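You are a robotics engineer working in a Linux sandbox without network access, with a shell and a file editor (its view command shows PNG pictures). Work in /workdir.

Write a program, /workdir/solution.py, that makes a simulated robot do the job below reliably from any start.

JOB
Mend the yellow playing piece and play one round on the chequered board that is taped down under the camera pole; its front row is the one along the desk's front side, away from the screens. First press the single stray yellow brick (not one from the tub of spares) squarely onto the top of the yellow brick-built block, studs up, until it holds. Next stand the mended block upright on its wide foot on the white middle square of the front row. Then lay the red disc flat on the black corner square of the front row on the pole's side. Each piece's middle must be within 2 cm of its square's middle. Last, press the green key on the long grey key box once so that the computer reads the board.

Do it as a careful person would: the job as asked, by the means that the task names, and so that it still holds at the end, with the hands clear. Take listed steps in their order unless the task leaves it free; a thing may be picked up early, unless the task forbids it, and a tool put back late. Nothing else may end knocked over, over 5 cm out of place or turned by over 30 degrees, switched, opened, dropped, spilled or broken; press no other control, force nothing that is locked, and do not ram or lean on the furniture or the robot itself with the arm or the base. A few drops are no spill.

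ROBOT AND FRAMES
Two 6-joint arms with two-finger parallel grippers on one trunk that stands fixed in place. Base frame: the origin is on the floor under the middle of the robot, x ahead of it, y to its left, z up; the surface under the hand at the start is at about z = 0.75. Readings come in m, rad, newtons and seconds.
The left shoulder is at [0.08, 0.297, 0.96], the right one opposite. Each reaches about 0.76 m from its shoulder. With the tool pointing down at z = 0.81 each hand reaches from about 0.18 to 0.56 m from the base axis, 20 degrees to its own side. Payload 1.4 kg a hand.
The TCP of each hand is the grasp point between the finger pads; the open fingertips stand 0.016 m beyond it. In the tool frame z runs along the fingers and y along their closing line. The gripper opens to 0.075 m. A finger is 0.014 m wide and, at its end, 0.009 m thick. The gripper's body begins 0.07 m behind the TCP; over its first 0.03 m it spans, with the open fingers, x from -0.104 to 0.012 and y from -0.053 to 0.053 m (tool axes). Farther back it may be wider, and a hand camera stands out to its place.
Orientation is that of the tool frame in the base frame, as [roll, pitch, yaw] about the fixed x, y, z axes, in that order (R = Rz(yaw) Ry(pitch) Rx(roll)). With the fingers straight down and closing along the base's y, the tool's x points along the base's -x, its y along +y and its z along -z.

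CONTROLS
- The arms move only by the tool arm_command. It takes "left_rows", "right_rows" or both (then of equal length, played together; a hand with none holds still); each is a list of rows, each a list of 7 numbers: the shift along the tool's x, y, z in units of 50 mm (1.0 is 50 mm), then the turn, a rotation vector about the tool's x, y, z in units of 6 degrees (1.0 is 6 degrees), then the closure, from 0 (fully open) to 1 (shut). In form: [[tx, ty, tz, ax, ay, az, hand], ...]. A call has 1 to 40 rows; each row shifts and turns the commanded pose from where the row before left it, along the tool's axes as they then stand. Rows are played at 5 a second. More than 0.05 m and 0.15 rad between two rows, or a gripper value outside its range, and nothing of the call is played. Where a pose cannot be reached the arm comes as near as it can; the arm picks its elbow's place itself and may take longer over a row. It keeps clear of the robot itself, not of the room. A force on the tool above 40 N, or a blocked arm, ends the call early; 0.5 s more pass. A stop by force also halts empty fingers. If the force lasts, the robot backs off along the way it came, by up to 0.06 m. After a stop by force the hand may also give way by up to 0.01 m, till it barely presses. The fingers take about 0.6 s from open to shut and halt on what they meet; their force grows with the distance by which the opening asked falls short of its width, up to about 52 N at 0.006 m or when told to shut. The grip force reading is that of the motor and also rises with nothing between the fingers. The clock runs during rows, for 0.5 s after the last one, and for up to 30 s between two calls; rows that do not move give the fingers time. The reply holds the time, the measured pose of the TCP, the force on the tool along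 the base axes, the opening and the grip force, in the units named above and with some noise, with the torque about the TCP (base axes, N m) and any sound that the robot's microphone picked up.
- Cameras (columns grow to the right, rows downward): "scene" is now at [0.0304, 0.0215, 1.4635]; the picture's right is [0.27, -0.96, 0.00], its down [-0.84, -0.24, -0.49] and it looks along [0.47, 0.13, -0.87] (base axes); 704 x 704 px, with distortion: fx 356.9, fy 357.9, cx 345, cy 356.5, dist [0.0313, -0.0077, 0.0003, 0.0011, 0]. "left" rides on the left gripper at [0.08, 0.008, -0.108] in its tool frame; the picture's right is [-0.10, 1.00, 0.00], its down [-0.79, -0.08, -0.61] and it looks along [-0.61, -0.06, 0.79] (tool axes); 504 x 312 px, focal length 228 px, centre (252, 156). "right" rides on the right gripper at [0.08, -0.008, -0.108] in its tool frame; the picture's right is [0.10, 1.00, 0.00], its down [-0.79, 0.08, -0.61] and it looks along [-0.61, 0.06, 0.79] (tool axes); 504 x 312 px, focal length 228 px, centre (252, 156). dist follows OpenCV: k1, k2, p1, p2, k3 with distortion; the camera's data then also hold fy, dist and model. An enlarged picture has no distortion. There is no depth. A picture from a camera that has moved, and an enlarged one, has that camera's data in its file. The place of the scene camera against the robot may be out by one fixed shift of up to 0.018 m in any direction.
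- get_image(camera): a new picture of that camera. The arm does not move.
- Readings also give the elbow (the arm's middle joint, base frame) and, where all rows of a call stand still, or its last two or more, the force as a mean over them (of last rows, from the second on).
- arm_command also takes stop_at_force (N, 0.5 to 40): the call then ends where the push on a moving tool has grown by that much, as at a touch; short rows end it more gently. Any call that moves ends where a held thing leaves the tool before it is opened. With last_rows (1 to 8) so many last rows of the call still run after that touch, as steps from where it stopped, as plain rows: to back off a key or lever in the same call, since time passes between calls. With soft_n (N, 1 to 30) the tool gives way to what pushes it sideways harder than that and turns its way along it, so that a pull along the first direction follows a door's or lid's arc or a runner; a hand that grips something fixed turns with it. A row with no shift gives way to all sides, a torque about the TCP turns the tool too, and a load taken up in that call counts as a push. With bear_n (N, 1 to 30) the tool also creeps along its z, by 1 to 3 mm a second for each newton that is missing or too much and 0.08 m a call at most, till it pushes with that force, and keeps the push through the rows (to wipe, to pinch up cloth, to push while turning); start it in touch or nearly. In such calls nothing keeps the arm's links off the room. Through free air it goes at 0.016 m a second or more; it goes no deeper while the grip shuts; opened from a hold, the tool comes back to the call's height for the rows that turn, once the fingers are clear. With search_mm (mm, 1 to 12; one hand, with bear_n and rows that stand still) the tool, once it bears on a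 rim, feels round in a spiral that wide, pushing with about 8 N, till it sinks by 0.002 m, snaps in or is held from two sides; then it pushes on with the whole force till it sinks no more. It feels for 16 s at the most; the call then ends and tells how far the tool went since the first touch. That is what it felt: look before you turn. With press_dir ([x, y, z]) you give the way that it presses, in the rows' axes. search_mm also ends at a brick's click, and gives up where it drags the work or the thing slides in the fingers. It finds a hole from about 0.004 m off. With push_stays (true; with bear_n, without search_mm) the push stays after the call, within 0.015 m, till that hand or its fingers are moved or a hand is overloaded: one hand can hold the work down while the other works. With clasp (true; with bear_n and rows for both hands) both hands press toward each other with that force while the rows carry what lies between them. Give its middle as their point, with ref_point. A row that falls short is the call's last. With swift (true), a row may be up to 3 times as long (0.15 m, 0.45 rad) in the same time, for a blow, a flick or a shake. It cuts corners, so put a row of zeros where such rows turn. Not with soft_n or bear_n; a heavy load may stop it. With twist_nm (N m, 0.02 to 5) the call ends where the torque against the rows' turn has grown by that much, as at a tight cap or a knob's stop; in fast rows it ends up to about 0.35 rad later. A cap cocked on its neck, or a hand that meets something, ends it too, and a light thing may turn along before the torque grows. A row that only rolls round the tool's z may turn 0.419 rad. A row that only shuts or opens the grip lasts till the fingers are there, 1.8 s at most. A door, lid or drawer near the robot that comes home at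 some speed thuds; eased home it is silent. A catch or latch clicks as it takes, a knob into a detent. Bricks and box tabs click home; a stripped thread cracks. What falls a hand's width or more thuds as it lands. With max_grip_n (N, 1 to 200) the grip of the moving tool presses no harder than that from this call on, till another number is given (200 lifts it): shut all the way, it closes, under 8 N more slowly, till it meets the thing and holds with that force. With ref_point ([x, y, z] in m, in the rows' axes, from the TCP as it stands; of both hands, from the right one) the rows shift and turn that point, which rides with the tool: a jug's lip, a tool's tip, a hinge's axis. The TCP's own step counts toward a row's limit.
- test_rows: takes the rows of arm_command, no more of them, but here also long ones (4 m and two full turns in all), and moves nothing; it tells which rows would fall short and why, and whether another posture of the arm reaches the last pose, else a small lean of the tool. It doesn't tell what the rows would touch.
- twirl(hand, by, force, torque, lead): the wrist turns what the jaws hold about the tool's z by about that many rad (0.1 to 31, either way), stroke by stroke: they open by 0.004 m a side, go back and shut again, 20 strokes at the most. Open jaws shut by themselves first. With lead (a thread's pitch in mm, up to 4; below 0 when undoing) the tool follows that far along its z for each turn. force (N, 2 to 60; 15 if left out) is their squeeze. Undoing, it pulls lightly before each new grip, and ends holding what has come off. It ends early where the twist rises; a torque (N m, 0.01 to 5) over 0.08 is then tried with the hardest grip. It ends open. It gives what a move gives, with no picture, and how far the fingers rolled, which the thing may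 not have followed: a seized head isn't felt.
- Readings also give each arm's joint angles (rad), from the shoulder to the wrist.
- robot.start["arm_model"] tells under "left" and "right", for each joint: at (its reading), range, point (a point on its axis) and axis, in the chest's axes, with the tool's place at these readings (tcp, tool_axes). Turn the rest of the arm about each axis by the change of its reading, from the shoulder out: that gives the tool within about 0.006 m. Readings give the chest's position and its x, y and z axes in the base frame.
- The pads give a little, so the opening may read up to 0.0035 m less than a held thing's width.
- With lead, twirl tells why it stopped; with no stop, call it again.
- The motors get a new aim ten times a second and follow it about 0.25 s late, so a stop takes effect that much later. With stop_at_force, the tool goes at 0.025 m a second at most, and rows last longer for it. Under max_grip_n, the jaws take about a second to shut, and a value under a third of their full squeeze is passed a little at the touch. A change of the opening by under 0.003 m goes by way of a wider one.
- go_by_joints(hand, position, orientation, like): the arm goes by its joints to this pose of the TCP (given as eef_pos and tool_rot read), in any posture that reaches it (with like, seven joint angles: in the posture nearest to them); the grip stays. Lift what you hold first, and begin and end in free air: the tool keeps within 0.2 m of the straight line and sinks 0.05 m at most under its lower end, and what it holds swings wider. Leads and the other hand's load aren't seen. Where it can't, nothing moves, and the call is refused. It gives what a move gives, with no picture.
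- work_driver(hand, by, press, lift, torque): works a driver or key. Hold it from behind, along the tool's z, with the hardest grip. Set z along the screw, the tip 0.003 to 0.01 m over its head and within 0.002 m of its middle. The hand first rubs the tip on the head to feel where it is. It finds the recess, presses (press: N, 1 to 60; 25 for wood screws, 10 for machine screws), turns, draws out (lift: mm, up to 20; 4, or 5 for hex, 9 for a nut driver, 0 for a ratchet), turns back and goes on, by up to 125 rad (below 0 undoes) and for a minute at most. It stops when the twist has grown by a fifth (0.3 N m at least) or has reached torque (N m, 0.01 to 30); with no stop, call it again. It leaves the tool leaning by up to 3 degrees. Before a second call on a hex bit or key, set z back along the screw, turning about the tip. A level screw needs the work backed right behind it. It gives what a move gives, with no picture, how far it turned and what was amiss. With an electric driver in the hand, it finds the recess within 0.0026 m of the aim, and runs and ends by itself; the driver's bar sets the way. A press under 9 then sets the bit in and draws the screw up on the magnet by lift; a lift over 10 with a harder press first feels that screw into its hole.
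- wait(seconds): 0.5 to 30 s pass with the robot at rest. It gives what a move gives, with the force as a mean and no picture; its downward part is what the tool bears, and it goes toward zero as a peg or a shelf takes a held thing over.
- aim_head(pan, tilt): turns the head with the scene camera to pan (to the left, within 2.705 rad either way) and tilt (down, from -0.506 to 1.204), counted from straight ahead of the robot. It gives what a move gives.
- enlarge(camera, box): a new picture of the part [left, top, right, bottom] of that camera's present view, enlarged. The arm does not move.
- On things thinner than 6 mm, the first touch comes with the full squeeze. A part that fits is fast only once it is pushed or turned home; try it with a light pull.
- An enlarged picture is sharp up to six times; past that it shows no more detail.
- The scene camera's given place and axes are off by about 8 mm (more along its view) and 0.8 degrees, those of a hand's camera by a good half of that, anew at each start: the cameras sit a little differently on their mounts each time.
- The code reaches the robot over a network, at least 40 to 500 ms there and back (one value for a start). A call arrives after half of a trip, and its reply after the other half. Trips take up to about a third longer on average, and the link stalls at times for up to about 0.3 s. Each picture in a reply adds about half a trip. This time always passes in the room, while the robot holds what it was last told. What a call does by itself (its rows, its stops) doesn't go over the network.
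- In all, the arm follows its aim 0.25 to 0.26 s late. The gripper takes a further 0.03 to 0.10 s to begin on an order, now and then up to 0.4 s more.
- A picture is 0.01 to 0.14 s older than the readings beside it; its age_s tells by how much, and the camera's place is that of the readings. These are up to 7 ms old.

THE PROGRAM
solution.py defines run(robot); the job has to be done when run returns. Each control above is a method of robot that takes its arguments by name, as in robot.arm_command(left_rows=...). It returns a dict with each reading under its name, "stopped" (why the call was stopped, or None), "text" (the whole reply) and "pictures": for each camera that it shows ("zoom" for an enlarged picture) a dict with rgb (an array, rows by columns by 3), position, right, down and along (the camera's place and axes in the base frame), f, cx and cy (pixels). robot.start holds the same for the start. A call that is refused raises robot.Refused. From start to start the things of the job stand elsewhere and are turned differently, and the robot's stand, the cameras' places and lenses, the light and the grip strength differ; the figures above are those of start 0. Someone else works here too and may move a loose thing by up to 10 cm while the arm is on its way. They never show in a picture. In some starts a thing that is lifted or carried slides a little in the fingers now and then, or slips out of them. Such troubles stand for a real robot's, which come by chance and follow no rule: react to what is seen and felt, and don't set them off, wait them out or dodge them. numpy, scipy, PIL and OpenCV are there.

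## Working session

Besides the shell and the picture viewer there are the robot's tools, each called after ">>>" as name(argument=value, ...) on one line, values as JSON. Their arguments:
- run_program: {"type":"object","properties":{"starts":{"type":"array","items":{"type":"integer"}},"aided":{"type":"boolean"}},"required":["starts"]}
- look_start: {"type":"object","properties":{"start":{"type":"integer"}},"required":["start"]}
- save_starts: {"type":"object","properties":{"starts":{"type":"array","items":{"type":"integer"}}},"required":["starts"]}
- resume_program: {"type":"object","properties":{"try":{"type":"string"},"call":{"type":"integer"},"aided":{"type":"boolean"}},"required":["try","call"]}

Start 0 reads:
time: 0.0
left_eef_pos: [0.306, 0.2491, 0.9456]
left_tool_rot: [-3.133, 0.006, 3.14]
left_wrist_force: [-0.4, 0.1, -0.2]
left_moment: [-0.01, -0.01, 0.05]
left_opening: 0.0749
left_gripper_force: 0.0
left_joint angles: [0.169, 0.087, 0.0, 1.869, 1.178, 1.564, 0.168]
left_elbow: [0.1022, 0.2944, 1.2226]
right_eef_pos: [0.2726, -0.0302, 0.9454]
right_tool_rot: [3.138, 0.01, -3.14]
right_wrist_force: [-0.4, -1.0, -0.1]
right_moment: [0.01, 0.0, 0.02]
right_opening: 0.0749
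right_gripper_force: 0.1
right_joint angles: [0.813, 0.384, 0.0, 1.501, 1.248, 1.576, 0.812]
right_elbow: [0.1455, -0.2144, 1.2041]
chest position: [-0.0001, -0.0003, 0.96]
chest axes: [[1.0, -0.0002, 0.0], [0.0002, 1.0, 0.0], [0.0, 0.0, 1.0]]
head pan, tilt: [0.274, 1.065]
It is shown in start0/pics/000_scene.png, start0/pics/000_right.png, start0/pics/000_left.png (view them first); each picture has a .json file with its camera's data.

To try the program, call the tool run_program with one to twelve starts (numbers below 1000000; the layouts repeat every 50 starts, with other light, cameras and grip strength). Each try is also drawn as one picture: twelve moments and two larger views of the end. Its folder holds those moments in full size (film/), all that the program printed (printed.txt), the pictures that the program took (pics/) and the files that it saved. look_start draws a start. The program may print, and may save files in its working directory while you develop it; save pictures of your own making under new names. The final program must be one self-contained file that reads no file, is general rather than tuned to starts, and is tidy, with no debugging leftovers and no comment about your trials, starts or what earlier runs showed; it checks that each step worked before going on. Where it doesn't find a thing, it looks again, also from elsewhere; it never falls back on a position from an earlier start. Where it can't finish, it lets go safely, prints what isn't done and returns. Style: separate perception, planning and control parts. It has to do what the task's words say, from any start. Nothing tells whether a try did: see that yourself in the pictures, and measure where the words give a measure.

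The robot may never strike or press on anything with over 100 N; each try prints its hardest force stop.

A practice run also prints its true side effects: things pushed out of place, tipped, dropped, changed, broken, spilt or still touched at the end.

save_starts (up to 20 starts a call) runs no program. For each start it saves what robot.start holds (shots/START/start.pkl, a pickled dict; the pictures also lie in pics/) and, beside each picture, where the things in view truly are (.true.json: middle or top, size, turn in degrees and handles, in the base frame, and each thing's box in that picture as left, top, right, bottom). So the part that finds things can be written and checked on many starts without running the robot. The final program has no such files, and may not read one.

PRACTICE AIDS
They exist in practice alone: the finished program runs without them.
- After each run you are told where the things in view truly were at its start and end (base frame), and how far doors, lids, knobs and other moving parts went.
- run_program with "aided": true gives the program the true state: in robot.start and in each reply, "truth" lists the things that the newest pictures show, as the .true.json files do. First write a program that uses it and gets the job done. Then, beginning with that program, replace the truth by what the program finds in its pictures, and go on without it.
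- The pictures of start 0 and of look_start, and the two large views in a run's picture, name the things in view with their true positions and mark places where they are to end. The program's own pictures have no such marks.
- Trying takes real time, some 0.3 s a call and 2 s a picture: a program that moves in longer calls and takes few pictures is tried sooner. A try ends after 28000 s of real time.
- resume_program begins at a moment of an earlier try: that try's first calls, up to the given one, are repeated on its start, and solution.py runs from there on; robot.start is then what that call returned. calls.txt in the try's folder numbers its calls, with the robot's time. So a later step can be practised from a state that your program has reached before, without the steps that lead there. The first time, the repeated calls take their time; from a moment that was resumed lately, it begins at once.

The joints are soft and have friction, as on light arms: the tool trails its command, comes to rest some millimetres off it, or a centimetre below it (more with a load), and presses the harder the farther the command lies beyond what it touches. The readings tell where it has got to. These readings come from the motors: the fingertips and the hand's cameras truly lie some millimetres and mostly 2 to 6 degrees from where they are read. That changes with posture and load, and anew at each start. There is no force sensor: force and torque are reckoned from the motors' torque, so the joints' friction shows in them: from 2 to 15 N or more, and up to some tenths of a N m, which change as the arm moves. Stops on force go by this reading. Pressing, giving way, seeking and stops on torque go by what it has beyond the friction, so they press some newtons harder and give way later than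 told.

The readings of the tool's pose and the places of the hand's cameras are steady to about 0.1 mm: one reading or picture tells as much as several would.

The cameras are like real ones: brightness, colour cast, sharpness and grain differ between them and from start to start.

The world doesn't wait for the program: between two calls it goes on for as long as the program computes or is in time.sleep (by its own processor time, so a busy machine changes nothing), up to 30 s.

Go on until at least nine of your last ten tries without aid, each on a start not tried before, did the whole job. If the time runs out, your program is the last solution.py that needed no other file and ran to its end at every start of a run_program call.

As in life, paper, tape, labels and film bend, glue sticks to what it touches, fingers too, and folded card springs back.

```bash
cd /workdir; ls -laR . | head -50; cat start0/pics/*.json; nproc; python3 -V; pip list 2>/dev/null | head -50
```

```text
.:
total 16
drwxr-xr-x  4 agent agent 4096 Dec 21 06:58 .
drwxr-xr-x 22 root  root  4096 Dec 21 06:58 ..
drwxr-xr-x  2 agent agent 4096 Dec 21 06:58 pics
drwxr-xr-x  3 agent agent 4096 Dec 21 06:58 start0

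./pics:
total 8
drwxr-xr-x 2 agent agent 4096 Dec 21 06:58 .
drwxr-xr-x 4 agent agent 4096 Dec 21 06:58 ..

./start0:
total 12
drwxr-xr-x 3 agent agent 4096 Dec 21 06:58 .
drwxr-xr-x 4 agent agent 4096 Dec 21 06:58 ..
drwxr-xr-x 2 agent agent 4096 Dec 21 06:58 pics

./start0/pics:
total 1088
drwxr-xr-x 2 agent agent   4096 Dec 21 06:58 .
drwxr-xr-x 3 agent agent   4096 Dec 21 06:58 ..
-rw-r--r-- 1 agent agent    199 Jan  1  1970 000_left.json
-rw-r--r-- 1 agent agent 221701 Jan  1  1970 000_left.png
-rw-r--r-- 1 agent agent    198 Jan  1  1970 000_right.json
-rw-r--r-- 1 agent agent 216032 Jan  1  1970 000_right.png
-rw-r--r-- 1 agent agent    276 Jan  1  1970 000_scene.json
-rw-r--r-- 1 agent agent 648817 Jan  1  1970 000_scene.png
{"position": [0.2252, 0.2573, 1.0529], "right": [0.0992, 0.995, -0.0076], "down": [0.7833, -0.0734, 0.6174], "along": [0.6137, -0.0673, -0.7867], "f": 227.8, "cx": 252.0, "cy": 156.0, "age_s": 0.121}{"position": [0.192, -0.0384, 1.0529], "right": [-0.0995, 0.9951, 0.0022], "down": [0.7805, 0.0766, 0.6205], "along": [0.6173, 0.0634, -0.7842], "f": 227.8, "cx": 252.0, "cy": 156.0, "age_s": 0.109}{"position": [0.0304, 0.0215, 1.4635], "right": [0.2709, -0.9626, 0.0], "down": [-0.8417, -0.2368, -0.4853], "along": [0.4671, 0.1314, -0.8744], "f": 356.9, "cx": 345.0, "cy": 356.5, "fy": 357.9, "dist": [0.0313, -0.0077, 0.0003, 0.0011, 0], "model": "radial", "age_s": 0.111}2
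Python 3.13.15
```

View /workdir/start0/pics/000_scene.png

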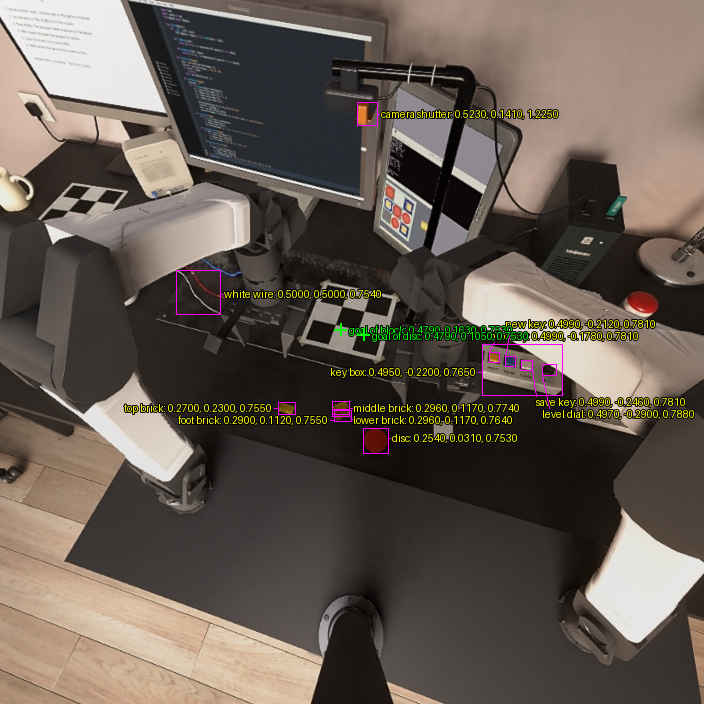

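View /workdir/start0/pics/000_right.png

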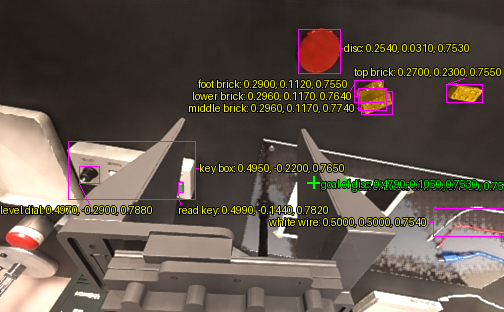

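View /workdir/start0/pics/000_left.png

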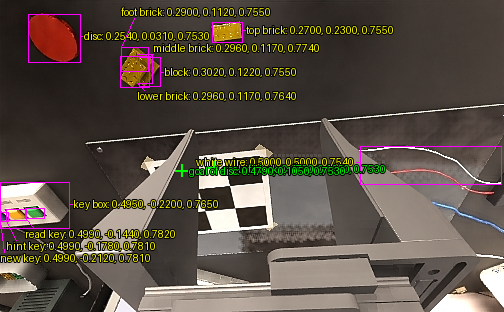

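>>> save_starts(starts=[0,1,2,3,4,5,6,7,8,9,10,11,12,13,14,15,16,17,18,19])

```text
shots/0: start.pkl, pics/000_scene.true.json, pics/000_right.true.json, pics/000_left.true.json
shots/1: start.pkl, pics/000_scene.true.json, pics/000_right.true.json, pics/000_left.true.json
shots/2: start.pkl, pics/000_scene.true.json, pics/000_right.true.json, pics/000_left.true.json
shots/3: start.pkl, pics/000_scene.true.json, pics/000_right.true.json, pics/000_left.true.json
shots/4: start.pkl, pics/000_scene.true.json, pics/000_right.true.json, pics/000_left.true.json
shots/5: start.pkl, pics/000_scene.true.json, pics/000_right.true.json, pics/000_left.true.json
shots/6: start.pkl, pics/000_scene.true.json, pics/000_right.true.json, pics/000_left.true.json
shots/7: start.pkl, pics/000_scene.true.json, pics/000_right.true.json, pics/000_left.true.json
shots/8: start.pkl, pics/000_scene.true.json, pics/000_right.true.json, pics/000_left.true.json
shots/9: start.pkl, pics/000_scene.true.json, pics/000_right.true.json, pics/000_left.true.json
shots/10: start.pkl, pics/000_scene.true.json, pics/000_right.true.json, pics/000_left.true.json
shots/11: start.pkl, pics/000_scene.true.json, pics/000_right.true.json, pics/000_left.true.json
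shots/12: start.pkl, pics/000_scene.true.json, pics/000_right.true.json, pics/000_left.true.json
shots/13: start.pkl, pics/000_scene.true.json, pics/000_right.true.json, pics/000_left.true.json
shots/14: start.pkl, pics/000_scene.true.json, pics/000_right.true.json, pics/000_left.true.json
shots/15: start.pkl, pics/000_scene.true.json, pics/000_right.true.json, pics/000_left.true.json
shots/16: start.pkl, pics/000_scene.true.json, pics/000_right.true.json, pics/000_left.true.json
shots/17: start.pkl, pics/000_scene.true.json, pics/000_right.true.json, pics/000_left.true.json
shots/18: start.pkl, pics/000_scene.true.json, pics/000_right.true.json, pics/000_left.true.json
shots/19: start.pkl, pics/000_scene.true.json, pics/000_right.true.json, pics/000_left.true.json
```

```bash
cd /workdir; ls -R shots/0; for f in shots/0/pics/*.true.json; do echo $f; cat $f; echo; done; python3 -c "
import pickle,numpy as np
s=pickle.load(open('shots/0/start.pkl','rb'))
for k,v in s.items():
    if k=='pictures':
        for c,p in v.items(): print(c,{a:(b if a!='rgb' else b.shape) for a,b in p.items()})
    else: print(k,v)
import cv2,scipy;print(cv2.__version__,scipy.__version__,np.__version__)
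"
```

```text
shots/0:
pics
start.pkl

shots/0/pics:
000_left.json
000_left.png
000_left.true.json
000_right.json
000_right.png
000_right.true.json
000_scene.json
000_scene.png
000_scene.true.json
shots/0/pics/000_left.true.json
{"time_s": 0.0, "things": [{"name": "middle brick", "centre": [0.296, 0.117, 0.774], "size": [0.032, 0.016, 0.01], "yaw": 129.0, "tilt": 0, "foot_top_z": [0.769, 0.779], "box": [120, 56, 149, 87]}, {"name": "block", "centre": [0.302, 0.122, 0.755], "size": [0.032, 0.016, 0.01], "yaw": 129.0, "tilt": 0, "foot_top_z": [0.75, 0.76], "box": [139, 57, 160, 86]}, {"name": "front centre square", "top": [0.479, 0.163, 0.753], "size": [0.058, 0.059], "yaw": -90.0}, {"name": "disc", "centre": [0.254, 0.031, 0.753], "size": [0.049, 0.049, 0.006], "yaw": -83.0, "tilt": 0, "foot_top_z": [0.75, 0.756], "box": [28, 14, 80, 62]}, {"name": "front right square", "top": [0.479, 0.105, 0.753], "size": [0.058, 0.059], "yaw": -90.0}, {"name": "read key", "centre": [0.499, -0.144, 0.782], "handles": [[0.499, -0.144, 0.785]], "moves": "slides", "axis": [0.0, 0.0, -1.0], "now": -0.0, "shut_open": [0.0, 0.002], "box": [25, 208, 44, 218]}, {"name": "top brick", "centre": [0.27, 0.23, 0.755], "size": [0.032, 0.016, 0.01], "yaw": -90.0, "tilt": 0, "foot_top_z": [0.75, 0.76], "box": [212, 22, 242, 42]}, {"name": "lower brick", "centre": [0.296, 0.117, 0.764], "size": [0.032, 0.016, 0.01], "yaw": 129.0, "tilt": 0, "foot_top_z": [0.76, 0.769], "box": [137, 54, 152, 83]}, {"name": "foot brick", "centre": [0.29, 0.112, 0.755], "size": [0.032, 0.016, 0.01], "yaw": 129.0, "tilt": 0, "foot_top_z": [0.75, 0.76], "box": [121, 47, 148, 71]}, {"name": "hint key", "centre": [0.499, -0.178, 0.781], "handles": [[0.499, -0.178, 0.785]], "moves": "slides", "axis": [0.0, 0.0, -1.0], "now": -0.0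, "shut_open": [0.0, 0.002], "box": [6, 209, 26, 220]}, {"name": "new key", "centre": [0.499, -0.212, 0.781], "handles": [[0.499, -0.212, 0.785]], "moves": "slides", "axis": [0.0, 0.0, -1.0], "now": -0.0, "shut_open": [0.0, 0.002], "box": [0, 212, 8, 221]}, {"name": "key box", "centre": [0.495, -0.22, 0.765], "size": [0.2, 0.075, 0.03], "yaw": -90.0, "tilt": 0, "foot_top_z": [0.75, 0.78], "box": [0, 182, 69, 228]}, {"name": "save key", "centre": [0.499, -0.246, 0.781], "handles": [[0.499, -0.246, 0.785]], "moves": "slides", "axis": [0.0, 0.0, -1.0], "now": -0.0, "shut_open": [0.0, 0.002]}, {"name": "level dial", "centre": [0.497, -0.29, 0.788], "handles": [[0.497, -0.29, 0.791]], "moves": "turns", "axis": [0.0, 0.0, 1.0], "pivot": [0.497, -0.29, 0.78], "now": 0.0, "shut_open": [0.0, 70.0]}, {"name": "white wire", "centre": [0.5, 0.5, 0.754], "corners": [[0.563, 0.671, 0.757], [0.563, 0.671, 0.757], [0.465, 0.393, 0.754], [0.554, 0.378, 0.754]], "top_z": 0.757, "box": [360, 146, 501, 184]}, {"name": "camera shutter", "centre": [0.523, 0.141, 1.225], "handles": [[0.51, 0.141, 1.229]], "moves": "slides", "axis": [0.0, -1.0, 0.0], "now": 0.022, "shut_open": [0.0, 0.022]}]}
shots/0/pics/000_right.true.json
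{"time_s": 0.0, "things": [{"name": "middle brick", "centre": [0.296, 0.117, 0.774], "size": [0.032, 0.016, 0.01], "yaw": 129.0, "tilt": 0, "foot_top_z": [0.769, 0.779], "box": [361, 91, 392, 114]}, {"name": "block", "centre": [0.302, 0.122, 0.755], "size": [0.032, 0.016, 0.01], "yaw": 129.0, "tilt": 0, "foot_top_z": [0.75, 0.76]}, {"name": "front centre square", "top": [0.479, 0.163, 0.753], "size": [0.058, 0.059], "yaw": -90.0}, {"name": "disc", "centre": [0.254, 0.031, 0.753], "size": [0.049, 0.049, 0.006], "yaw": -83.0, "tilt": 0, "foot_top_z": [0.75, 0.756], "box": [298, 29, 340, 73]}, {"name": "front right square", "top": [0.479, 0.105, 0.753], "size": [0.058, 0.059], "yaw": -90.0}, {"name": "read key", "centre": [0.499, -0.144, 0.782], "handles": [[0.499, -0.144, 0.785]], "moves": "slides", "axis": [0.0, 0.0, -1.0], "now": -0.0, "shut_open": [0.0, 0.002], "box": [178, 182, 183, 192]}, {"name": "top brick", "centre": [0.27, 0.23, 0.755], "size": [0.032, 0.016, 0.01], "yaw": -90.0, "tilt": 0, "foot_top_z": [0.75, 0.76], "box": [446, 84, 482, 102]}, {"name": "lower brick", "centre": [0.296, 0.117, 0.764], "size": [0.032, 0.016, 0.01], "yaw": 129.0, "tilt": 0, "foot_top_z": [0.76, 0.769], "box": [358, 88, 386, 110]}, {"name": "foot brick", "centre": [0.29, 0.112, 0.755], "size": [0.032, 0.016, 0.01], "yaw": 129.0, "tilt": 0, "foot_top_z": [0.75, 0.76], "box": [354, 80, 383, 102]}, {"name": "hint key", "centre": [0.499, -0.178, 0.781], "handles": [[0.499, -0.178, 0.785]], "moves": "slides", "axis": [0.0, 0.0, -1.0], "now": -0.0, "shut_open": [0.0, 0.002]}, {"name": "new key", "centre": [0.499, -0.212, 0.781], "handles": [[0.499, -0.212, 0.785]], "moves": "slides", "axis": [0.0, 0.0, -1.0], "now": -0.0, "shut_open": [0.0, 0.002]}, {"name": "key box", "centre": [0.495, -0.22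, 0.765], "size": [0.2, 0.075, 0.03], "yaw": -90.0, "tilt": 0, "foot_top_z": [0.75, 0.78], "box": [68, 141, 195, 199]}, {"name": "save key", "centre": [0.499, -0.246, 0.781], "handles": [[0.499, -0.246, 0.785]], "moves": "slides", "axis": [0.0, 0.0, -1.0], "now": -0.0, "shut_open": [0.0, 0.002]}, {"name": "level dial", "centre": [0.497, -0.29, 0.788], "handles": [[0.497, -0.29, 0.791]], "moves": "turns", "axis": [0.0, 0.0, 1.0], "pivot": [0.497, -0.29, 0.78], "now": 0.0, "shut_open": [0.0, 70.0], "box": [79, 166, 99, 183]}, {"name": "white wire", "centre": [0.5, 0.5, 0.754], "corners": [[0.563, 0.671, 0.757], [0.563, 0.671, 0.757], [0.465, 0.393, 0.754], [0.554, 0.378, 0.754]], "top_z": 0.757, "box": [433, 208, 504, 236]}, {"name": "camera shutter", "centre": [0.523, 0.141, 1.225], "handles": [[0.51, 0.141, 1.229]], "moves": "slides", "axis": [0.0, -1.0, 0.0], "now": 0.022, "shut_open": [0.0, 0.022]}]}
shots/0/pics/000_scene.true.json
{"time_s": 0.0, "things": [{"name": "middle brick", "centre": [0.296, 0.117, 0.774], "size": [0.032, 0.016, 0.01], "yaw": 129.0, "tilt": 0, "foot_top_z": [0.769, 0.779], "box": [332, 401, 349, 414]}, {"name": "block", "centre": [0.302, 0.122, 0.755], "size": [0.032, 0.016, 0.01], "yaw": 129.0, "tilt": 0, "foot_top_z": [0.75, 0.76]}, {"name": "front centre square", "top": [0.479, 0.163, 0.753], "size": [0.058, 0.059], "yaw": -90.0}, {"name": "disc", "centre": [0.254, 0.031, 0.753], "size": [0.049, 0.049, 0.006], "yaw": -83.0, "tilt": 0, "foot_top_z": [0.75, 0.756], "box": [363, 428, 388, 453]}, {"name": "front right square", "top": [0.479, 0.105, 0.753], "size": [0.058, 0.059], "yaw": -90.0}, {"name": "read key", "centre": [0.499, -0.144, 0.782], "handles": [[0.499, -0.144, 0.785]], "moves": "slides", "axis": [0.0, 0.0, -1.0], "now": -0.0, "shut_open":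 [0.0, 0.002]}, {"name": "top brick", "centre": [0.27, 0.23, 0.755], "size": [0.032, 0.016, 0.01], "yaw": -90.0, "tilt": 0, "foot_top_z": [0.75, 0.76], "box": [278, 402, 295, 414]}, {"name": "lower brick", "centre": [0.296, 0.117, 0.764], "size": [0.032, 0.016, 0.01], "yaw": 129.0, "tilt": 0, "foot_top_z": [0.76, 0.769], "box": [332, 409, 349, 416]}, {"name": "foot brick", "centre": [0.29, 0.112, 0.755], "size": [0.032, 0.016, 0.01], "yaw": 129.0, "tilt": 0, "foot_top_z": [0.75, 0.76], "box": [334, 410, 351, 421]}, {"name": "hint key", "centre": [0.499, -0.178, 0.781], "handles": [[0.499, -0.178, 0.785]], "moves": "slides", "axis": [0.0, 0.0, -1.0], "now": -0.0, "shut_open": [0.0, 0.002], "box": [489, 352, 499, 362]}, {"name": "new key", "centre": [0.499, -0.212, 0.781], "handles": [[0.499, -0.212, 0.785]], "moves": "slides", "axis": [0.0, 0.0, -1.0], "now": -0.0, "shut_open": [0.0, 0.002], "box": [505, 356, 515, 366]}, {"name": "key box", "centre": [0.495, -0.22, 0.765], "size": [0.2, 0.075, 0.03], "yaw": -90.0, "tilt": 0, "foot_top_z": [0.75, 0.78], "box": [482, 344, 562, 395]}, {"name": "save key", "centre": [0.499, -0.246, 0.781], "handles": [[0.499, -0.246, 0.785]], "moves": "slides", "axis": [0.0, 0.0, -1.0], "now": -0.0, "shut_open": [0.0, 0.002], "box": [521, 360, 532, 370]}, {"name": "level dial", "centre": [0.497, -0.29, 0.788], "handles": [[0.497, -0.29, 0.791]], "moves": "turns", "axis": [0.0, 0.0, 1.0], "pivot": [0.497, -0.29, 0.78], "now": 0.0, "shut_open": [0.0, 70.0], "box": [542, 364, 556, 375]}, {"name": "white wire", "centre": [0.5, 0.5, 0.754], "corners": [[0.563, 0.671, 0.757], [0.563, 0.671, 0.757], [0.465, 0.393, 0.754], [0.554, 0.378, 0.754]], "top_z": 0.757, "box": [176, 270, 220, 314]}, {"name": "camera shutter", "centre": [0.523, 0.141, 1.225],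 "handles": [[0.51, 0.141, 1.229]], "moves": "slides", "axis": [0.0, -1.0, 0.0], "now": 0.022, "shut_open": [0.0, 0.022], "box": [357, 102, 377, 125]}]}
stopped None
text time: 0.0
left_eef_pos: [0.306, 0.2491, 0.9456]
left_tool_rot: [-3.133, 0.006, 3.14]
left_wrist_force: [-0.4, 0.1, -0.2]
left_moment: [-0.01, -0.01, 0.05]
left_opening: 0.0749
left_gripper_force: 0.0
left_joint angles: [0.169, 0.087, 0.0, 1.869, 1.178, 1.564, 0.168]
left_elbow: [0.1022, 0.2944, 1.2226]
right_eef_pos: [0.2726, -0.0302, 0.9454]
right_tool_rot: [3.138, 0.01, -3.14]
right_wrist_force: [-0.4, -1.0, -0.1]
right_moment: [0.01, 0.0, 0.02]
right_opening: 0.0749
right_gripper_force: 0.1
right_joint angles: [0.813, 0.384, 0.0, 1.501, 1.248, 1.576, 0.812]
right_elbow: [0.1455, -0.2144, 1.2041]
chest position: [-0.0001, -0.0003, 0.96]
chest axes: [[1.0, -0.0002, 0.0], [0.0002, 1.0, 0.0], [0.0, 0.0, 1.0]]
head pan, tilt: [0.274, 1.065]
time 0.0
left_eef_pos [0.306, 0.2491, 0.9456]
left_tool_rot [-3.133, 0.006, 3.14]
left_wrist_force [-0.4, 0.1, -0.2]
left_moment [-0.01, -0.01, 0.05]
left_opening 0.0749
left_gripper_force 0.0
left_joint angles [0.169, 0.087, 0.0, 1.869, 1.178, 1.564, 0.168]
left_elbow [0.1022, 0.2944, 1.2226]
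right_eef_pos [0.2726, -0.0302, 0.9454]
right_tool_rot [3.138, 0.01, -3.14]
right_wrist_force [-0.4, -1.0, -0.1]
right_moment [0.01, 0.0, 0.02]
right_opening 0.0749
right_gripper_force 0.1
right_joint angles [0.813, 0.384, 0.0, 1.501, 1.248, 1.576, 0.812]
right_elbow [0.1455, -0.2144, 1.2041]
chest position [-0.0001, -0.0003, 0.96]
chest axes [[1.0, -0.0002, 0.0], [0.0002, 1.0, 0.0], [0.0, 0.0, 1.0]]
head pan, tilt [0.274, 1.065]
scene {'position': array([0.0304, 0.0215, 1.4635]), 'right': array([ 0.2709, -0.9626,  0.    ]), 'down': array([-0.8417, -0.2368, -0.4853]), 'along': array([ 0.4671,  0.1314, -0.8744]), 'f': 356.9, 'cx': 345.0, 'cy': 356.5, 'fy': 357.9, 'dist': array([ 0.0313, -0.0077,  0.0003,  0.0011,  0.    ]), 'model': 'radial', 'age_s': 0.111, 'rgb': (704, 704, 3)}
right {'position': array([ 0.192 , -0.0384,  1.0529]), 'right': array([-0.0995,  0.9951,  0.0022]), 'down': array([0.7805, 0.0766, 0.6205]), 'along': array([ 0.6173,  0.0634, -0.7842]), 'f': 227.8, 'cx': 252.0, 'cy': 156.0, 'age_s': 0.109, 'rgb': (312, 504, 3)}
left {'position': array([0.2252, 0.2573, 1.0529]), 'right': array([ 0.0992,  0.995 , -0.0076]), 'down': array([ 0.7833, -0.0734,  0.6174]), 'along': array([ 0.6137, -0.0673, -0.7867]), 'f': 227.8, 'cx': 252.0, 'cy': 156.0, 'age_s': 0.121, 'rgb': (312, 504, 3)}
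arm_model {'left': {'at': [0.16982, 0.08779, 0.0, 1.86977, 1.17722, 1.56347, 0.16808], 'range': [[-2.58309, 3.01942], [-1.53589, 2.05949], [0.0, 0.0], [0.03491, 3.05433], [-1.53589, 1.53589], [0.03491, 3.10669], [-2.05949, 2.05949]], 'point': [[0.06, 0.3, -0.0409], [0.0797, 0.2966, 0.0], [0.0797, 0.2966, 0.0], [0.1025, 0.2927, 0.263], [0.3485, 0.2505, 0.2262], [0.3879, 0.2438, 0.1524], [0.3492, 0.2502, 0.1169]], 'axis': [[0.0, 0.0, -1.0], [0.169, 0.9856, 0.0], [0.0, 0.0, 0.0], [0.169, 0.9856, 0.0], [0.169, 0.9856, 0.0], [0.9856, -0.169, 0.0068], [-0.0055, 0.0083, 1.0]], 'slides': [False, False, False, False, False, False, False], 'tcp': [0.3059, 0.2491, -0.0144], 'tool_axes': [[-1.0, 0.0018, -0.0055], [0.0019, 1.0, -0.0083], [0.0055, -0.0083, -1.0]]}, 'right': {'at': [0.81315, 0.38362, 0.0, 1.50098, 1.24808, 1.57621, 0.81123], 'range': [[-2.58309, 3.01942], [-1.53589, 2.05949], [0.0, 0.0], [0.03491, 3.05433], [-1.53589, 1.53589], [0.03491, 3.10669], [-2.05949, 2.05949]], 'point': [[0.06, -0.3, -0.0409], [0.0737, -0.2855, 0.0], [0.0737, -0.2855, 0.0], [0.1416, -0.2137, 0.2448], [0.3145, -0.0309, 0.2263], [0.3421, -0.0018, 0.1526], [0.3153, -0.0303, 0.117]], 'axis': [[0.0, 0.0, 1.0], [-0.7265, 0.6872, 0.0], [0.0, 0.0, 0.0], [-0.7265, 0.6872, 0.0], [-0.7265, 0.6872, 0.0], [-0.6871, -0.7265, -0.009], [0.0101, 0.0029, -0.9999]], 'slides': [False, False, False, False, False, False, False], 'tcp': [0.2726, -0.0301, -0.0145], 'tool_axes': [[-0.9999, -0.0019, -0.0101], [-0.0019, 1.0, 0.0029], [0.0101, 0.0029, -0.9999]]}}
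4.12.0 1.16.1 2.3.5
```

>>> save_starts(starts=[20,21,22,23,24,25,26,27,28,29,30,31,32,33,34,35,36,37,38,39])

```text
shots/20: start.pkl, pics/000_scene.true.json, pics/000_right.true.json, pics/000_left.true.json
shots/21: start.pkl, pics/000_scene.true.json, pics/000_right.true.json, pics/000_left.true.json
shots/22: start.pkl, pics/000_scene.true.json, pics/000_right.true.json, pics/000_left.true.json
shots/23: start.pkl, pics/000_scene.true.json, pics/000_right.true.json, pics/000_left.true.json
shots/24: start.pkl, pics/000_scene.true.json, pics/000_right.true.json, pics/000_left.true.json
shots/25: start.pkl, pics/000_scene.true.json, pics/000_right.true.json, pics/000_left.true.json
shots/26: start.pkl, pics/000_scene.true.json, pics/000_right.true.json, pics/000_left.true.json
shots/27: start.pkl, pics/000_scene.true.json, pics/000_right.true.json, pics/000_left.true.json
shots/28: start.pkl, pics/000_scene.true.json, pics/000_right.true.json, pics/000_left.true.json
shots/29: start.pkl, pics/000_scene.true.json, pics/000_right.true.json, pics/000_left.true.json
shots/30: start.pkl, pics/000_scene.true.json, pics/000_right.true.json, pics/000_left.true.json
shots/31: start.pkl, pics/000_scene.true.json, pics/000_right.true.json, pics/000_left.true.json
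shots/32: start.pkl, pics/000_scene.true.json, pics/000_right.true.json, pics/000_left.true.json
shots/33: start.pkl, pics/000_scene.true.json, pics/000_right.true.json, pics/000_left.true.json
shots/34: start.pkl, pics/000_scene.true.json, pics/000_right.true.json, pics/000_left.true.json
shots/35: start.pkl, pics/000_scene.true.json, pics/000_right.true.json, pics/000_left.true.json
shots/36: start.pkl, pics/000_scene.true.json, pics/000_right.true.json, pics/000_left.true.json
shots/37: start.pkl, pics/000_scene.true.json, pics/000_right.true.json, pics/000_left.true.json
shots/38: start.pkl, pics/000_scene.true.json, pics/000_right.true.json, pics/000_left.true.json
shots/39: start.pkl, pics/000_scene.true.json, pics/000_right.true.json, pics/000_left.true.json
```

```bash
cd /workdir; mkdir -p dev; cat > dev/summ.py <<'E'
import json,pickle,glob,os,numpy as np
for i in sorted(int(os.path.basename(p)) for p in glob.glob('shots/*')):
    T={}
    for f in glob.glob(f'shots/{i}/pics/*.true.json'):
        for t in json.load(open(f))['things']: T[t['name']]=t
    s=pickle.load(open(f'shots/{i}/start.pkl','rb'))
    def g(n):
        t=T.get(n)
        if not t: return '-'
        c=t.get('centre',t.get('top'))
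        return '%.3f %.3f %.3f y%4s t%s'%(*c,int(t.get('yaw',0)),t.get('tilt',''))
    print(i,'| mid',g('middle brick'),'| top',g('top brick'),'| disc',g('disc'),T['disc']['size'],'| sq',g('front centre square'),T['front centre square']['size'],'| key',g('read key'), '|box',g('key box'))
    extra=set(T)-{'middle brick','block','front centre square','disc','front right square','read key','top brick','lower brick','foot brick','hint key','new key','key box','save key','level dial','white wire','camera shutter'}
    print('    ',s['left_eef_pos'],s['right_eef_pos'],s['head pan, tilt'],g('front right square'),extra)
E
python3 dev/summ.py
```

```text
0 | mid 0.296 0.117 0.774 y 129 t0 | top 0.270 0.230 0.755 y -90 t0 | disc 0.254 0.031 0.753 y -83 t0 [0.049, 0.049, 0.006] | sq 0.479 0.163 0.753 y -90 t [0.058, 0.059] | key 0.499 -0.144 0.782 y   0 t |box 0.495 -0.220 0.765 y -90 t0
     [0.306, 0.2491, 0.9456] [0.2726, -0.0302, 0.9454] [0.274, 1.065] 0.479 0.105 0.753 y -90 t set()
1 | mid 0.368 0.158 0.774 y-154 t0 | top 0.270 0.230 0.755 y -90 t0 | disc 0.221 -0.052 0.753 y -60 t0 [0.049, 0.049, 0.006] | sq 0.479 0.163 0.753 y -90 t [0.058, 0.059] | key 0.499 -0.144 0.782 y   0 t |box 0.495 -0.220 0.765 y -90 t0
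     [0.3668, 0.3051, 0.9443] [0.2671, -0.0589, 0.9974] [0.01, 0.997] 0.479 0.105 0.753 y -90 t {'red wire', 'blue data plug'}
2 | mid 0.187 0.055 0.774 y 100 t0 | top 0.320 0.180 0.755 y -90 t0 | disc 0.338 -0.135 0.753 y  99 t0 [0.049, 0.049, 0.006] | sq 0.529 0.113 0.753 y -90 t [0.058, 0.059] | key 0.549 -0.194 0.782 y   0 t |box 0.545 -0.270 0.765 y -90 t0
     [0.3356, 0.2057, 0.9461] [0.3138, -0.1094, 0.9457] [-0.23, 1.192] 0.529 0.055 0.753 y -90 t {'red wire', 'camera lead'}
3 | mid 0.264 0.198 0.774 y -85 t0 | top 0.320 0.230 0.755 y -90 t0 | disc 0.290 -0.208 0.753 y-113 t0 [0.049, 0.049, 0.006] | sq 0.529 0.163 0.753 y -90 t [0.058, 0.059] | key 0.549 -0.144 0.782 y   0 t |box 0.545 -0.220 0.765 y -90 t0
     [0.321, 0.2279, 1.0091] [0.2617, -0.0731, 1.0023] [-0.021, 1.201] 0.529 0.105 0.753 y -90 t set()
4 | mid 0.322 -0.004 0.774 y  64 t0 | top 0.370 0.230 0.755 y -90 t0 | disc 0.386 -0.008 0.753 y 102 t0 [0.049, 0.049, 0.006] | sq 0.579 0.163 0.753 y -90 t [0.058, 0.059] | key 0.599 -0.144 0.782 y   0 t |box 0.595 -0.220 0.765 y -90 t0
     [0.2892, 0.1666, 0.9868] [0.3143, -0.112, 0.9863] [-0.017, 0.899] 0.579 0.105 0.753 y -90 t set()
5 | mid 0.449 0.004 0.774 y-139 t0 | top 0.370 0.180 0.755 y -90 t0 | disc 0.425 -0.070 0.753 y  62 t0 [0.049, 0.049, 0.006] | sq 0.579 0.113 0.753 y -90 t [0.058, 0.059] | key 0.599 -0.194 0.782 y   0 t |box 0.595 -0.270 0.765 y -90 t0
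     [0.2536, 0.1004, 1.0082] [0.3633, -0.1542, 0.9458] [0.005, 0.922] 0.579 0.055 0.753 y -90 t {'camera lead'}
6 | mid 0.364 0.082 0.774 y  55 t0 | top 0.370 0.130 0.755 y -90 t0 | disc 0.333 -0.030 0.753 y  42 t0 [0.049, 0.049, 0.006] | sq 0.579 0.063 0.753 y -90 t [0.058, 0.059] | key 0.599 -0.244 0.782 y   0 t |box 0.595 -0.320 0.765 y -90 t0
     [0.262, 0.0796, 1.0032] [0.3431, -0.1942, 0.9454] [0.014, 1.009] 0.579 0.005 0.753 y -90 t {'camera lead'}
7 | mid 0.274 0.119 0.774 y  59 t0 | top 0.270 0.180 0.755 y -90 t0 | disc 0.211 -0.046 0.753 y  75 t0 [0.049, 0.049, 0.006] | sq 0.479 0.113 0.753 y -90 t [0.058, 0.059] | key 0.499 -0.194 0.782 y   0 t |box 0.495 -0.270 0.765 y -90 t0
     [0.2997, 0.1464, 0.9908] [0.3215, -0.0843, 0.946] [-0.134, 1.201] 0.479 0.055 0.753 y -90 t {'camera lead'}
8 | mid 0.401 0.035 0.774 y  83 t0 | top 0.320 0.130 0.755 y -90 t0 | disc 0.375 -0.052 0.753 y  91 t0 [0.049, 0.049, 0.006] | sq 0.529 0.063 0.753 y -90 t [0.058, 0.059] | key 0.549 -0.244 0.782 y   0 t |box 0.545 -0.320 0.765 y -90 t0
     [0.3628, 0.1572, 0.946] [0.3793, -0.182, 0.9457] [-0.241, 0.965] 0.529 0.005 0.753 y -90 t {'camera lead'}
9 | mid 0.276 -0.055 0.774 y-140 t0 | top 0.320 0.130 0.755 y -90 t0 | disc 0.291 -0.302 0.753 y -56 t0 [0.049, 0.049, 0.006] | sq 0.529 0.063 0.753 y -90 t [0.058, 0.059] | key 0.549 -0.244 0.782 y   0 t |box 0.545 -0.320 0.765 y -90 t0
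     [0.322, 0.0842, 0.9467] [0.3209, -0.2288, 0.9665] [-0.194, 1.176] 0.529 0.005 0.753 y -90 t {'camera lead'}
10 | mid 0.248 0.031 0.774 y-116 t0 | top 0.320 0.130 0.755 y -90 t0 | disc 0.431 -0.277 0.753 y 160 t0 [0.049, 0.049, 0.006] | sq 0.529 0.063 0.753 y -90 t [0.058, 0.059] | key 0.549 -0.244 0.782 y   0 t |box 0.545 -0.320 0.765 y -90 t0
     [0.3156, 0.1116, 0.9457] [0.3283, -0.2191, 0.9877] [-0.335, 1.03] 0.529 0.005 0.753 y -90 t {'camera lead'}
11 | mid 0.448 0.105 0.774 y-102 t0 | top 0.566 0.184 0.755 y-135 t0 | disc 0.316 0.076 0.753 y   5 t0 [0.049, 0.049, 0.006] | sq 0.666 -0.012 0.753 y-135 t [0.058, 0.059] | key 0.463 -0.243 0.782 y   0 t |box 0.407 -0.293 0.765 y-135 t0
     [0.3553, 0.1769, 0.9469] [0.3599, -0.1574, 0.9456] [-0.192, 0.955] 0.625 -0.053 0.753 y-135 t {'piece tray', 'camera lead'}
12 | mid 0.339 0.013 0.774 y 179 t0 | top 0.270 0.130 0.755 y -90 t0 | disc 0.305 -0.185 0.753 y -78 t0 [0.049, 0.049, 0.006] | sq 0.479 0.063 0.753 y -90 t [0.058, 0.059] | key 0.499 -0.244 0.782 y   0 t |box 0.495 -0.320 0.765 y -90 t0
     [0.3184, 0.0978, 0.9464] [0.2879, -0.169, 1.0166] [-0.103, 1.201] 0.479 0.005 0.753 y -90 t {'camera lead'}
13 | mid 0.227 0.104 0.774 y -56 t0 | top 0.320 0.130 0.755 y -90 t0 | disc 0.219 -0.104 0.753 y  74 t0 [0.049, 0.049, 0.006] | sq 0.529 0.063 0.753 y -90 t [0.058, 0.059] | key 0.549 -0.244 0.782 y   0 t |box 0.545 -0.320 0.765 y -90 t0
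     [0.292, 0.1641, 0.9907] [0.3069, -0.1294, 1.0008] [0.112, 0.972] 0.529 0.005 0.753 y -90 t set()
14 | mid 0.378 0.158 0.774 y  58 t0 | top 0.320 0.180 0.755 y -90 t0 | disc 0.271 -0.103 0.753 y-170 t0 [0.049, 0.049, 0.006] | sq 0.529 0.113 0.753 y -90 t [0.058, 0.059] | key 0.549 -0.194 0.782 y   0 t |box 0.545 -0.270 0.765 y -90 t0
     [0.3489, 0.1875, 0.9461] [0.3081, -0.1248, 0.9899] [-0.105, 0.918] 0.529 0.055 0.753 y -90 t set()
15 | mid 0.372 0.127 0.774 y 119 t0 | top 0.320 0.180 0.755 y -90 t0 | disc 0.375 -0.155 0.753 y -13 t0 [0.049, 0.049, 0.006] | sq 0.529 0.113 0.753 y -90 t [0.058, 0.059] | key 0.549 -0.194 0.782 y   0 t |box 0.545 -0.270 0.765 y -90 t0
     [0.3108, 0.1142, 0.9471] [0.3109, -0.1195, 0.9747] [0.202, 0.981] 0.529 0.055 0.753 y -90 t {'camera lead'}
16 | mid 0.260 0.023 0.774 y  58 t0 | top 0.320 0.230 0.755 y -90 t0 | disc 0.373 -0.100 0.753 y-178 t0 [0.049, 0.049, 0.006] | sq 0.529 0.163 0.753 y -90 t [0.058, 0.059] | key 0.549 -0.144 0.782 y   0 t |box 0.545 -0.220 0.765 y -90 t0
     [0.304, 0.1373, 0.9807] [0.2604, -0.0787, 0.9959] [0.108, 0.949] 0.529 0.105 0.753 y -90 t set()
17 | mid 0.236 0.126 0.774 y 166 t0 | top 0.320 0.180 0.755 y -90 t0 | disc 0.354 -0.123 0.753 y 170 t0 [0.049, 0.049, 0.006] | sq 0.529 0.113 0.753 y -90 t [0.058, 0.059] | key 0.549 -0.194 0.782 y   0 t |box 0.545 -0.270 0.765 y -90 t0
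     [0.3596, 0.1603, 0.9458] [0.3228, -0.083, 0.9462] [-0.134, 1.121] 0.529 0.055 0.753 y -90 t set()
18 | mid 0.292 -0.041 0.774 y  87 t0 | top 0.370 0.180 0.755 y -90 t0 | disc 0.453 -0.168 0.753 y 123 t0 [0.049, 0.049, 0.006] | sq 0.579 0.113 0.753 y -90 t [0.058, 0.059] | key 0.599 -0.194 0.782 y   0 t |box 0.595 -0.270 0.765 y -90 t0
     [0.3205, 0.0898, 0.9464] [0.3406, -0.1983, 0.9453] [-0.059, 1.182] 0.579 0.055 0.753 y -90 t {'camera lead'}
19 | mid 0.232 -0.044 0.774 y -89 t0 | top 0.320 0.130 0.755 y -90 t0 | disc 0.211 -0.139 0.753 y  61 t0 [0.049, 0.049, 0.006] | sq 0.529 0.063 0.753 y -90 t [0.058, 0.059] | key 0.549 -0.244 0.782 y   0 t |box 0.545 -0.320 0.765 y -90 t0
     [0.3239, 0.075, 0.9467] [0.3386, -0.203, 0.9457] [-0.222, 1.133] 0.529 0.005 0.753 y -90 t {'piece tray', 'camera lead'}
20 | mid 0.330 -0.052 0.774 y -55 t0 | top 0.270 0.130 0.755 y -90 t0 | disc 0.279 -0.218 0.753 y-129 t0 [0.049, 0.049, 0.006] | sq 0.479 0.063 0.753 y -90 t [0.058, 0.059] | key 0.499 -0.244 0.782 y   0 t |box 0.495 -0.320 0.765 y -90 t0
     [0.2575, 0.083, 1.0127] [0.2958, -0.1521, 1.0149] [-0.166, 1.016] 0.479 0.005 0.753 y -90 t {'camera lead'}
21 | mid 0.335 0.070 0.774 y -39 t0 | top 0.370 0.180 0.755 y -90 t0 | disc 0.285 -0.169 0.753 y-111 t0 [0.049, 0.049, 0.006] | sq 0.579 0.113 0.753 y -90 t [0.058, 0.059] | key 0.599 -0.194 0.782 y   0 t |box -
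     [0.3127, 0.1135, 0.9855] [0.2507, -0.1049, 1.0175] [-0.017, 0.967] 0.579 0.055 0.753 y -90 t set()
22 | mid 0.233 0.075 0.774 y-175 t0 | top 0.320 0.180 0.755 y -90 t0 | disc 0.357 -0.011 0.753 y  28 t0 [0.049, 0.049, 0.006] | sq 0.529 0.113 0.753 y -90 t [0.058, 0.059] | key 0.549 -0.194 0.782 y   0 t |box 0.545 -0.270 0.765 y -90 t0
     [0.299, 0.1473, 0.9658] [0.3659, -0.1453, 0.9457] [-0.246, 1.016] 0.529 0.055 0.753 y -90 t {'camera lead'}
23 | mid 0.333 0.130 0.774 y-110 t0 | top 0.420 0.180 0.755 y -90 t0 | disc 0.345 -0.139 0.753 y  92 t0 [0.049, 0.049, 0.006] | sq 0.629 0.113 0.753 y -90 t [0.058, 0.059] | key 0.649 -0.194 0.782 y   0 t |box 0.645 -0.270 0.765 y -90 t0
     [0.3352, 0.2109, 0.9454] [0.3224, -0.0837, 0.9459] [-0.162, 0.993] 0.629 0.055 0.753 y -90 t set()
24 | mid 0.451 0.239 0.774 y-158 t0 | top 0.566 0.184 0.755 y-135 t0 | disc 0.267 -0.077 0.753 y -61 t0 [0.049, 0.049, 0.006] | sq 0.666 -0.012 0.753 y-135 t [0.058, 0.059] | key 0.463 -0.242 0.782 y   0 t |box 0.407 -0.293 0.765 y-135 t0
     [0.3087, 0.5473, 0.9476] [0.3122, -0.1149, 0.9463] [0.175, 1.056] 0.625 -0.053 0.753 y-135 t {'piece tray', 'camera lead'}
25 | mid 0.286 0.071 0.774 y  24 t0 | top 0.370 0.180 0.755 y -90 t0 | disc 0.266 -0.074 0.753 y 117 t0 [0.049, 0.049, 0.006] | sq 0.579 0.113 0.753 y -90 t [0.058, 0.059] | key 0.599 -0.194 0.782 y   0 t |box 0.595 -0.270 0.765 y -90 t0
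     [0.3465, 0.1877, 0.9457] [0.314, -0.1129, 0.9724] [-0.063, 0.953] 0.579 0.055 0.753 y -90 t set()
26 | mid 0.435 0.031 0.774 y-101 t0 | top 0.370 0.230 0.755 y -90 t0 | disc 0.332 -0.163 0.753 y  -1 t0 [0.049, 0.049, 0.006] | sq 0.579 0.163 0.753 y -90 t [0.058, 0.059] | key 0.599 -0.144 0.782 y   0 t |box 0.595 -0.220 0.765 y -90 t0
     [0.3493, 0.1867, 0.9459] [0.2491, -0.1108, 1.0204] [0.038, 0.908] 0.579 0.105 0.753 y -90 t set()
27 | mid 0.233 0.209 0.774 y -74 t0 | top 0.270 0.230 0.755 y -90 t0 | disc 0.269 -0.017 0.753 y-105 t0 [0.049, 0.049, 0.006] | sq 0.479 0.163 0.753 y -90 t [0.058, 0.059] | key 0.499 -0.144 0.782 y   0 t |box 0.495 -0.220 0.765 y -90 t0
     [0.2955, 0.2631, 0.972] [0.2686, -0.0511, 0.9966] [0.194, 1.192] 0.479 0.105 0.753 y -90 t set()
28 | mid 0.407 0.023 0.774 y -99 t0 | top 0.320 0.180 0.755 y -90 t0 | disc 0.273 -0.164 0.753 y -37 t0 [0.049, 0.049, 0.006] | sq 0.529 0.113 0.753 y -90 t [0.058, 0.059] | key 0.549 -0.194 0.782 y   0 t |box 0.545 -0.270 0.765 y -90 t0
     [0.307, 0.1287, 1.0038] [0.3145, -0.1012, 0.9458] [-0.099, 1.201] 0.529 0.055 0.753 y -90 t {'camera lead'}
29 | mid 0.305 0.049 0.774 y -67 t0 | top 0.320 0.230 0.755 y -90 t0 | disc 0.365 -0.055 0.753 y 123 t0 [0.049, 0.049, 0.006] | sq 0.529 0.163 0.753 y -90 t [0.058, 0.059] | key 0.549 -0.144 0.782 y   0 t |box 0.545 -0.220 0.765 y -90 t0
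     [0.3196, 0.2324, 0.945] [0.327, -0.0692, 0.9456] [0.148, 1.063] 0.529 0.105 0.753 y -90 t set()
30 | mid 0.249 0.027 0.774 y  37 t0 | top 0.320 0.180 0.755 y -90 t0 | disc 0.424 -0.050 0.755 y 170 t4 [0.049, 0.049, 0.006] | sq 0.529 0.113 0.753 y -90 t [0.058, 0.059] | key 0.549 -0.194 0.782 y   0 t |box 0.545 -0.270 0.765 y -90 t0
     [0.2854, 0.1724, 0.9897] [0.2614, -0.0765, 0.9992] [0.08, 1.129] 0.529 0.055 0.753 y -90 t set()
31 | mid 0.297 0.075 0.774 y -15 t0 | top 0.370 0.230 0.755 y -90 t0 | disc 0.367 0.033 0.753 y  47 t0 [0.049, 0.049, 0.006] | sq 0.579 0.163 0.753 y -90 t [0.058, 0.059] | key 0.599 -0.144 0.782 y   0 t |box 0.595 -0.220 0.765 y -90 t0
     [0.3074, 0.2471, 1.009] [0.323, -0.0821, 0.9468] [0.058, 0.932] 0.579 0.105 0.753 y -90 t set()
32 | mid 0.399 0.205 0.774 y 150 t0 | top 0.566 0.184 0.755 y-135 t0 | disc 0.489 0.001 0.753 y -94 t0 [0.049, 0.049, 0.006] | sq 0.666 -0.012 0.753 y-135 t [0.058, 0.059] | key 0.463 -0.243 0.782 y   0 t |box 0.407 -0.293 0.765 y-135 t0
     [0.298, 0.1503, 0.9958] [0.3152, -0.1009, 0.9454] [0.072, 1.072] 0.625 -0.053 0.753 y-135 t {'piece tray', 'camera lead'}
33 | mid 0.261 0.193 0.774 y 130 t0 | top 0.320 0.230 0.755 y -90 t0 | disc 0.254 -0.037 0.753 y  12 t0 [0.049, 0.049, 0.006] | sq 0.529 0.163 0.753 y -90 t [0.058, 0.059] | key 0.549 -0.144 0.782 y   0 t |box 0.545 -0.220 0.765 y -90 t0
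     [0.3006, 0.254, 0.9829] [0.3201, -0.0928, 0.9464] [0.178, 1.192] 0.529 0.105 0.753 y -90 t {'camera lead'}
34 | mid 0.181 0.087 0.774 y 115 t0 | top 0.320 0.230 0.755 y -90 t0 | disc 0.334 -0.024 0.753 y 127 t0 [0.049, 0.049, 0.006] | sq 0.529 0.163 0.753 y -90 t [0.058, 0.059] | key 0.549 -0.144 0.782 y   0 t |box 0.545 -0.220 0.765 y -90 t0
     [0.3025, 0.2522, 0.9449] [0.2665, -0.0575, 0.9706] [0.284, 1.201] 0.529 0.105 0.753 y -90 t {'red wire'}
35 | mid 0.370 -0.028 0.774 y  84 t0 | top 0.320 0.180 0.755 y -90 t0 | disc 0.261 -0.201 0.753 y -72 t0 [0.049, 0.049, 0.006] | sq 0.529 0.113 0.753 y -90 t [0.058, 0.059] | key 0.549 -0.194 0.782 y   0 t |box 0.545 -0.270 0.765 y -90 t0
     [0.3657, 0.1526, 0.9463] [0.3763, -0.1828, 0.9453] [0.173, 1.201] 0.529 0.055 0.753 y -90 t {'camera lead'}
36 | mid 0.363 0.143 0.774 y-117 t0 | top 0.270 0.230 0.755 y -90 t0 | disc 0.266 -0.168 0.753 y -67 t0 [0.049, 0.049, 0.006] | sq 0.479 0.163 0.753 y -90 t [0.058, 0.059] | key 0.499 -0.144 0.782 y   0 t |box 0.495 -0.220 0.765 y -90 t0
     [0.3217, 0.2232, 0.9446] [0.267, -0.057, 1.0027] [-0.112, 1.04] 0.479 0.105 0.753 y -90 t set()
37 | mid 0.335 -0.061 0.774 y-168 t0 | top 0.370 0.180 0.755 y -90 t0 | disc 0.434 -0.011 0.753 y  59 t0 [0.049, 0.049, 0.006] | sq 0.579 0.113 0.753 y -90 t [0.058, 0.059] | key 0.599 -0.194 0.782 y   0 t |box 0.595 -0.270 0.765 y -90 t0
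     [0.2885, 0.1644, 1.0119] [0.3113, -0.1165, 0.9775] [0.159, 0.935] 0.579 0.055 0.753 y -90 t set()
38 | mid 0.238 -0.006 0.774 y  56 t0 | top 0.370 0.130 0.755 y -90 t0 | disc 0.315 -0.265 0.753 y -82 t0 [0.049, 0.049, 0.006] | sq 0.579 0.063 0.753 y -90 t [0.058, 0.059] | key 0.599 -0.244 0.782 y   0 t |box 0.595 -0.320 0.765 y -90 t0
     [0.2632, 0.0767, 1.017] [0.3388, -0.2021, 0.9455] [-0.14, 1.134] 0.579 0.005 0.753 y -90 t {'camera lead'}
39 | mid 0.276 0.087 0.774 y-112 t0 | top 0.370 0.180 0.755 y -90 t0 | disc 0.401 -0.151 0.753 y   3 t0 [0.049, 0.049, 0.006] | sq 0.579 0.113 0.753 y -90 t [0.058, 0.059] | key 0.599 -0.194 0.782 y   0 t |box 0.595 -0.270 0.765 y -90 t0
     [0.3344, 0.2112, 0.9451] [0.3155, -0.1069, 0.9462] [-0.206, 1.072] 0.579 0.055 0.753 y -90 t set()
```

```bash
cd /workdir; python3 -c "
from PIL import Image
ids=[1,4,11,24]
W=Image.new('RGB',(1408,1408))
for k,i in enumerate(ids):
    W.paste(Image.open(f'shots/{i}/pics/000_scene.png'),((k%2)*704,(k//2)*704))
W.save('dev/m1.png')
ids=[0,1,2,3,4,5,11,24]
W=Image.new('RGB',(504*4,312*4))
for k,i in enumerate(ids):
    W.paste(Image.open(f'shots/{i}/pics/000_left.png'),((k%2)*1008,(k//2)*312))
    W.paste(Image.open(f'shots/{i}/pics/000_right.png'),((k%2)*1008+504,(k//2)*312))
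W.save('dev/m2.png')
"
```

```text
(no output)
```

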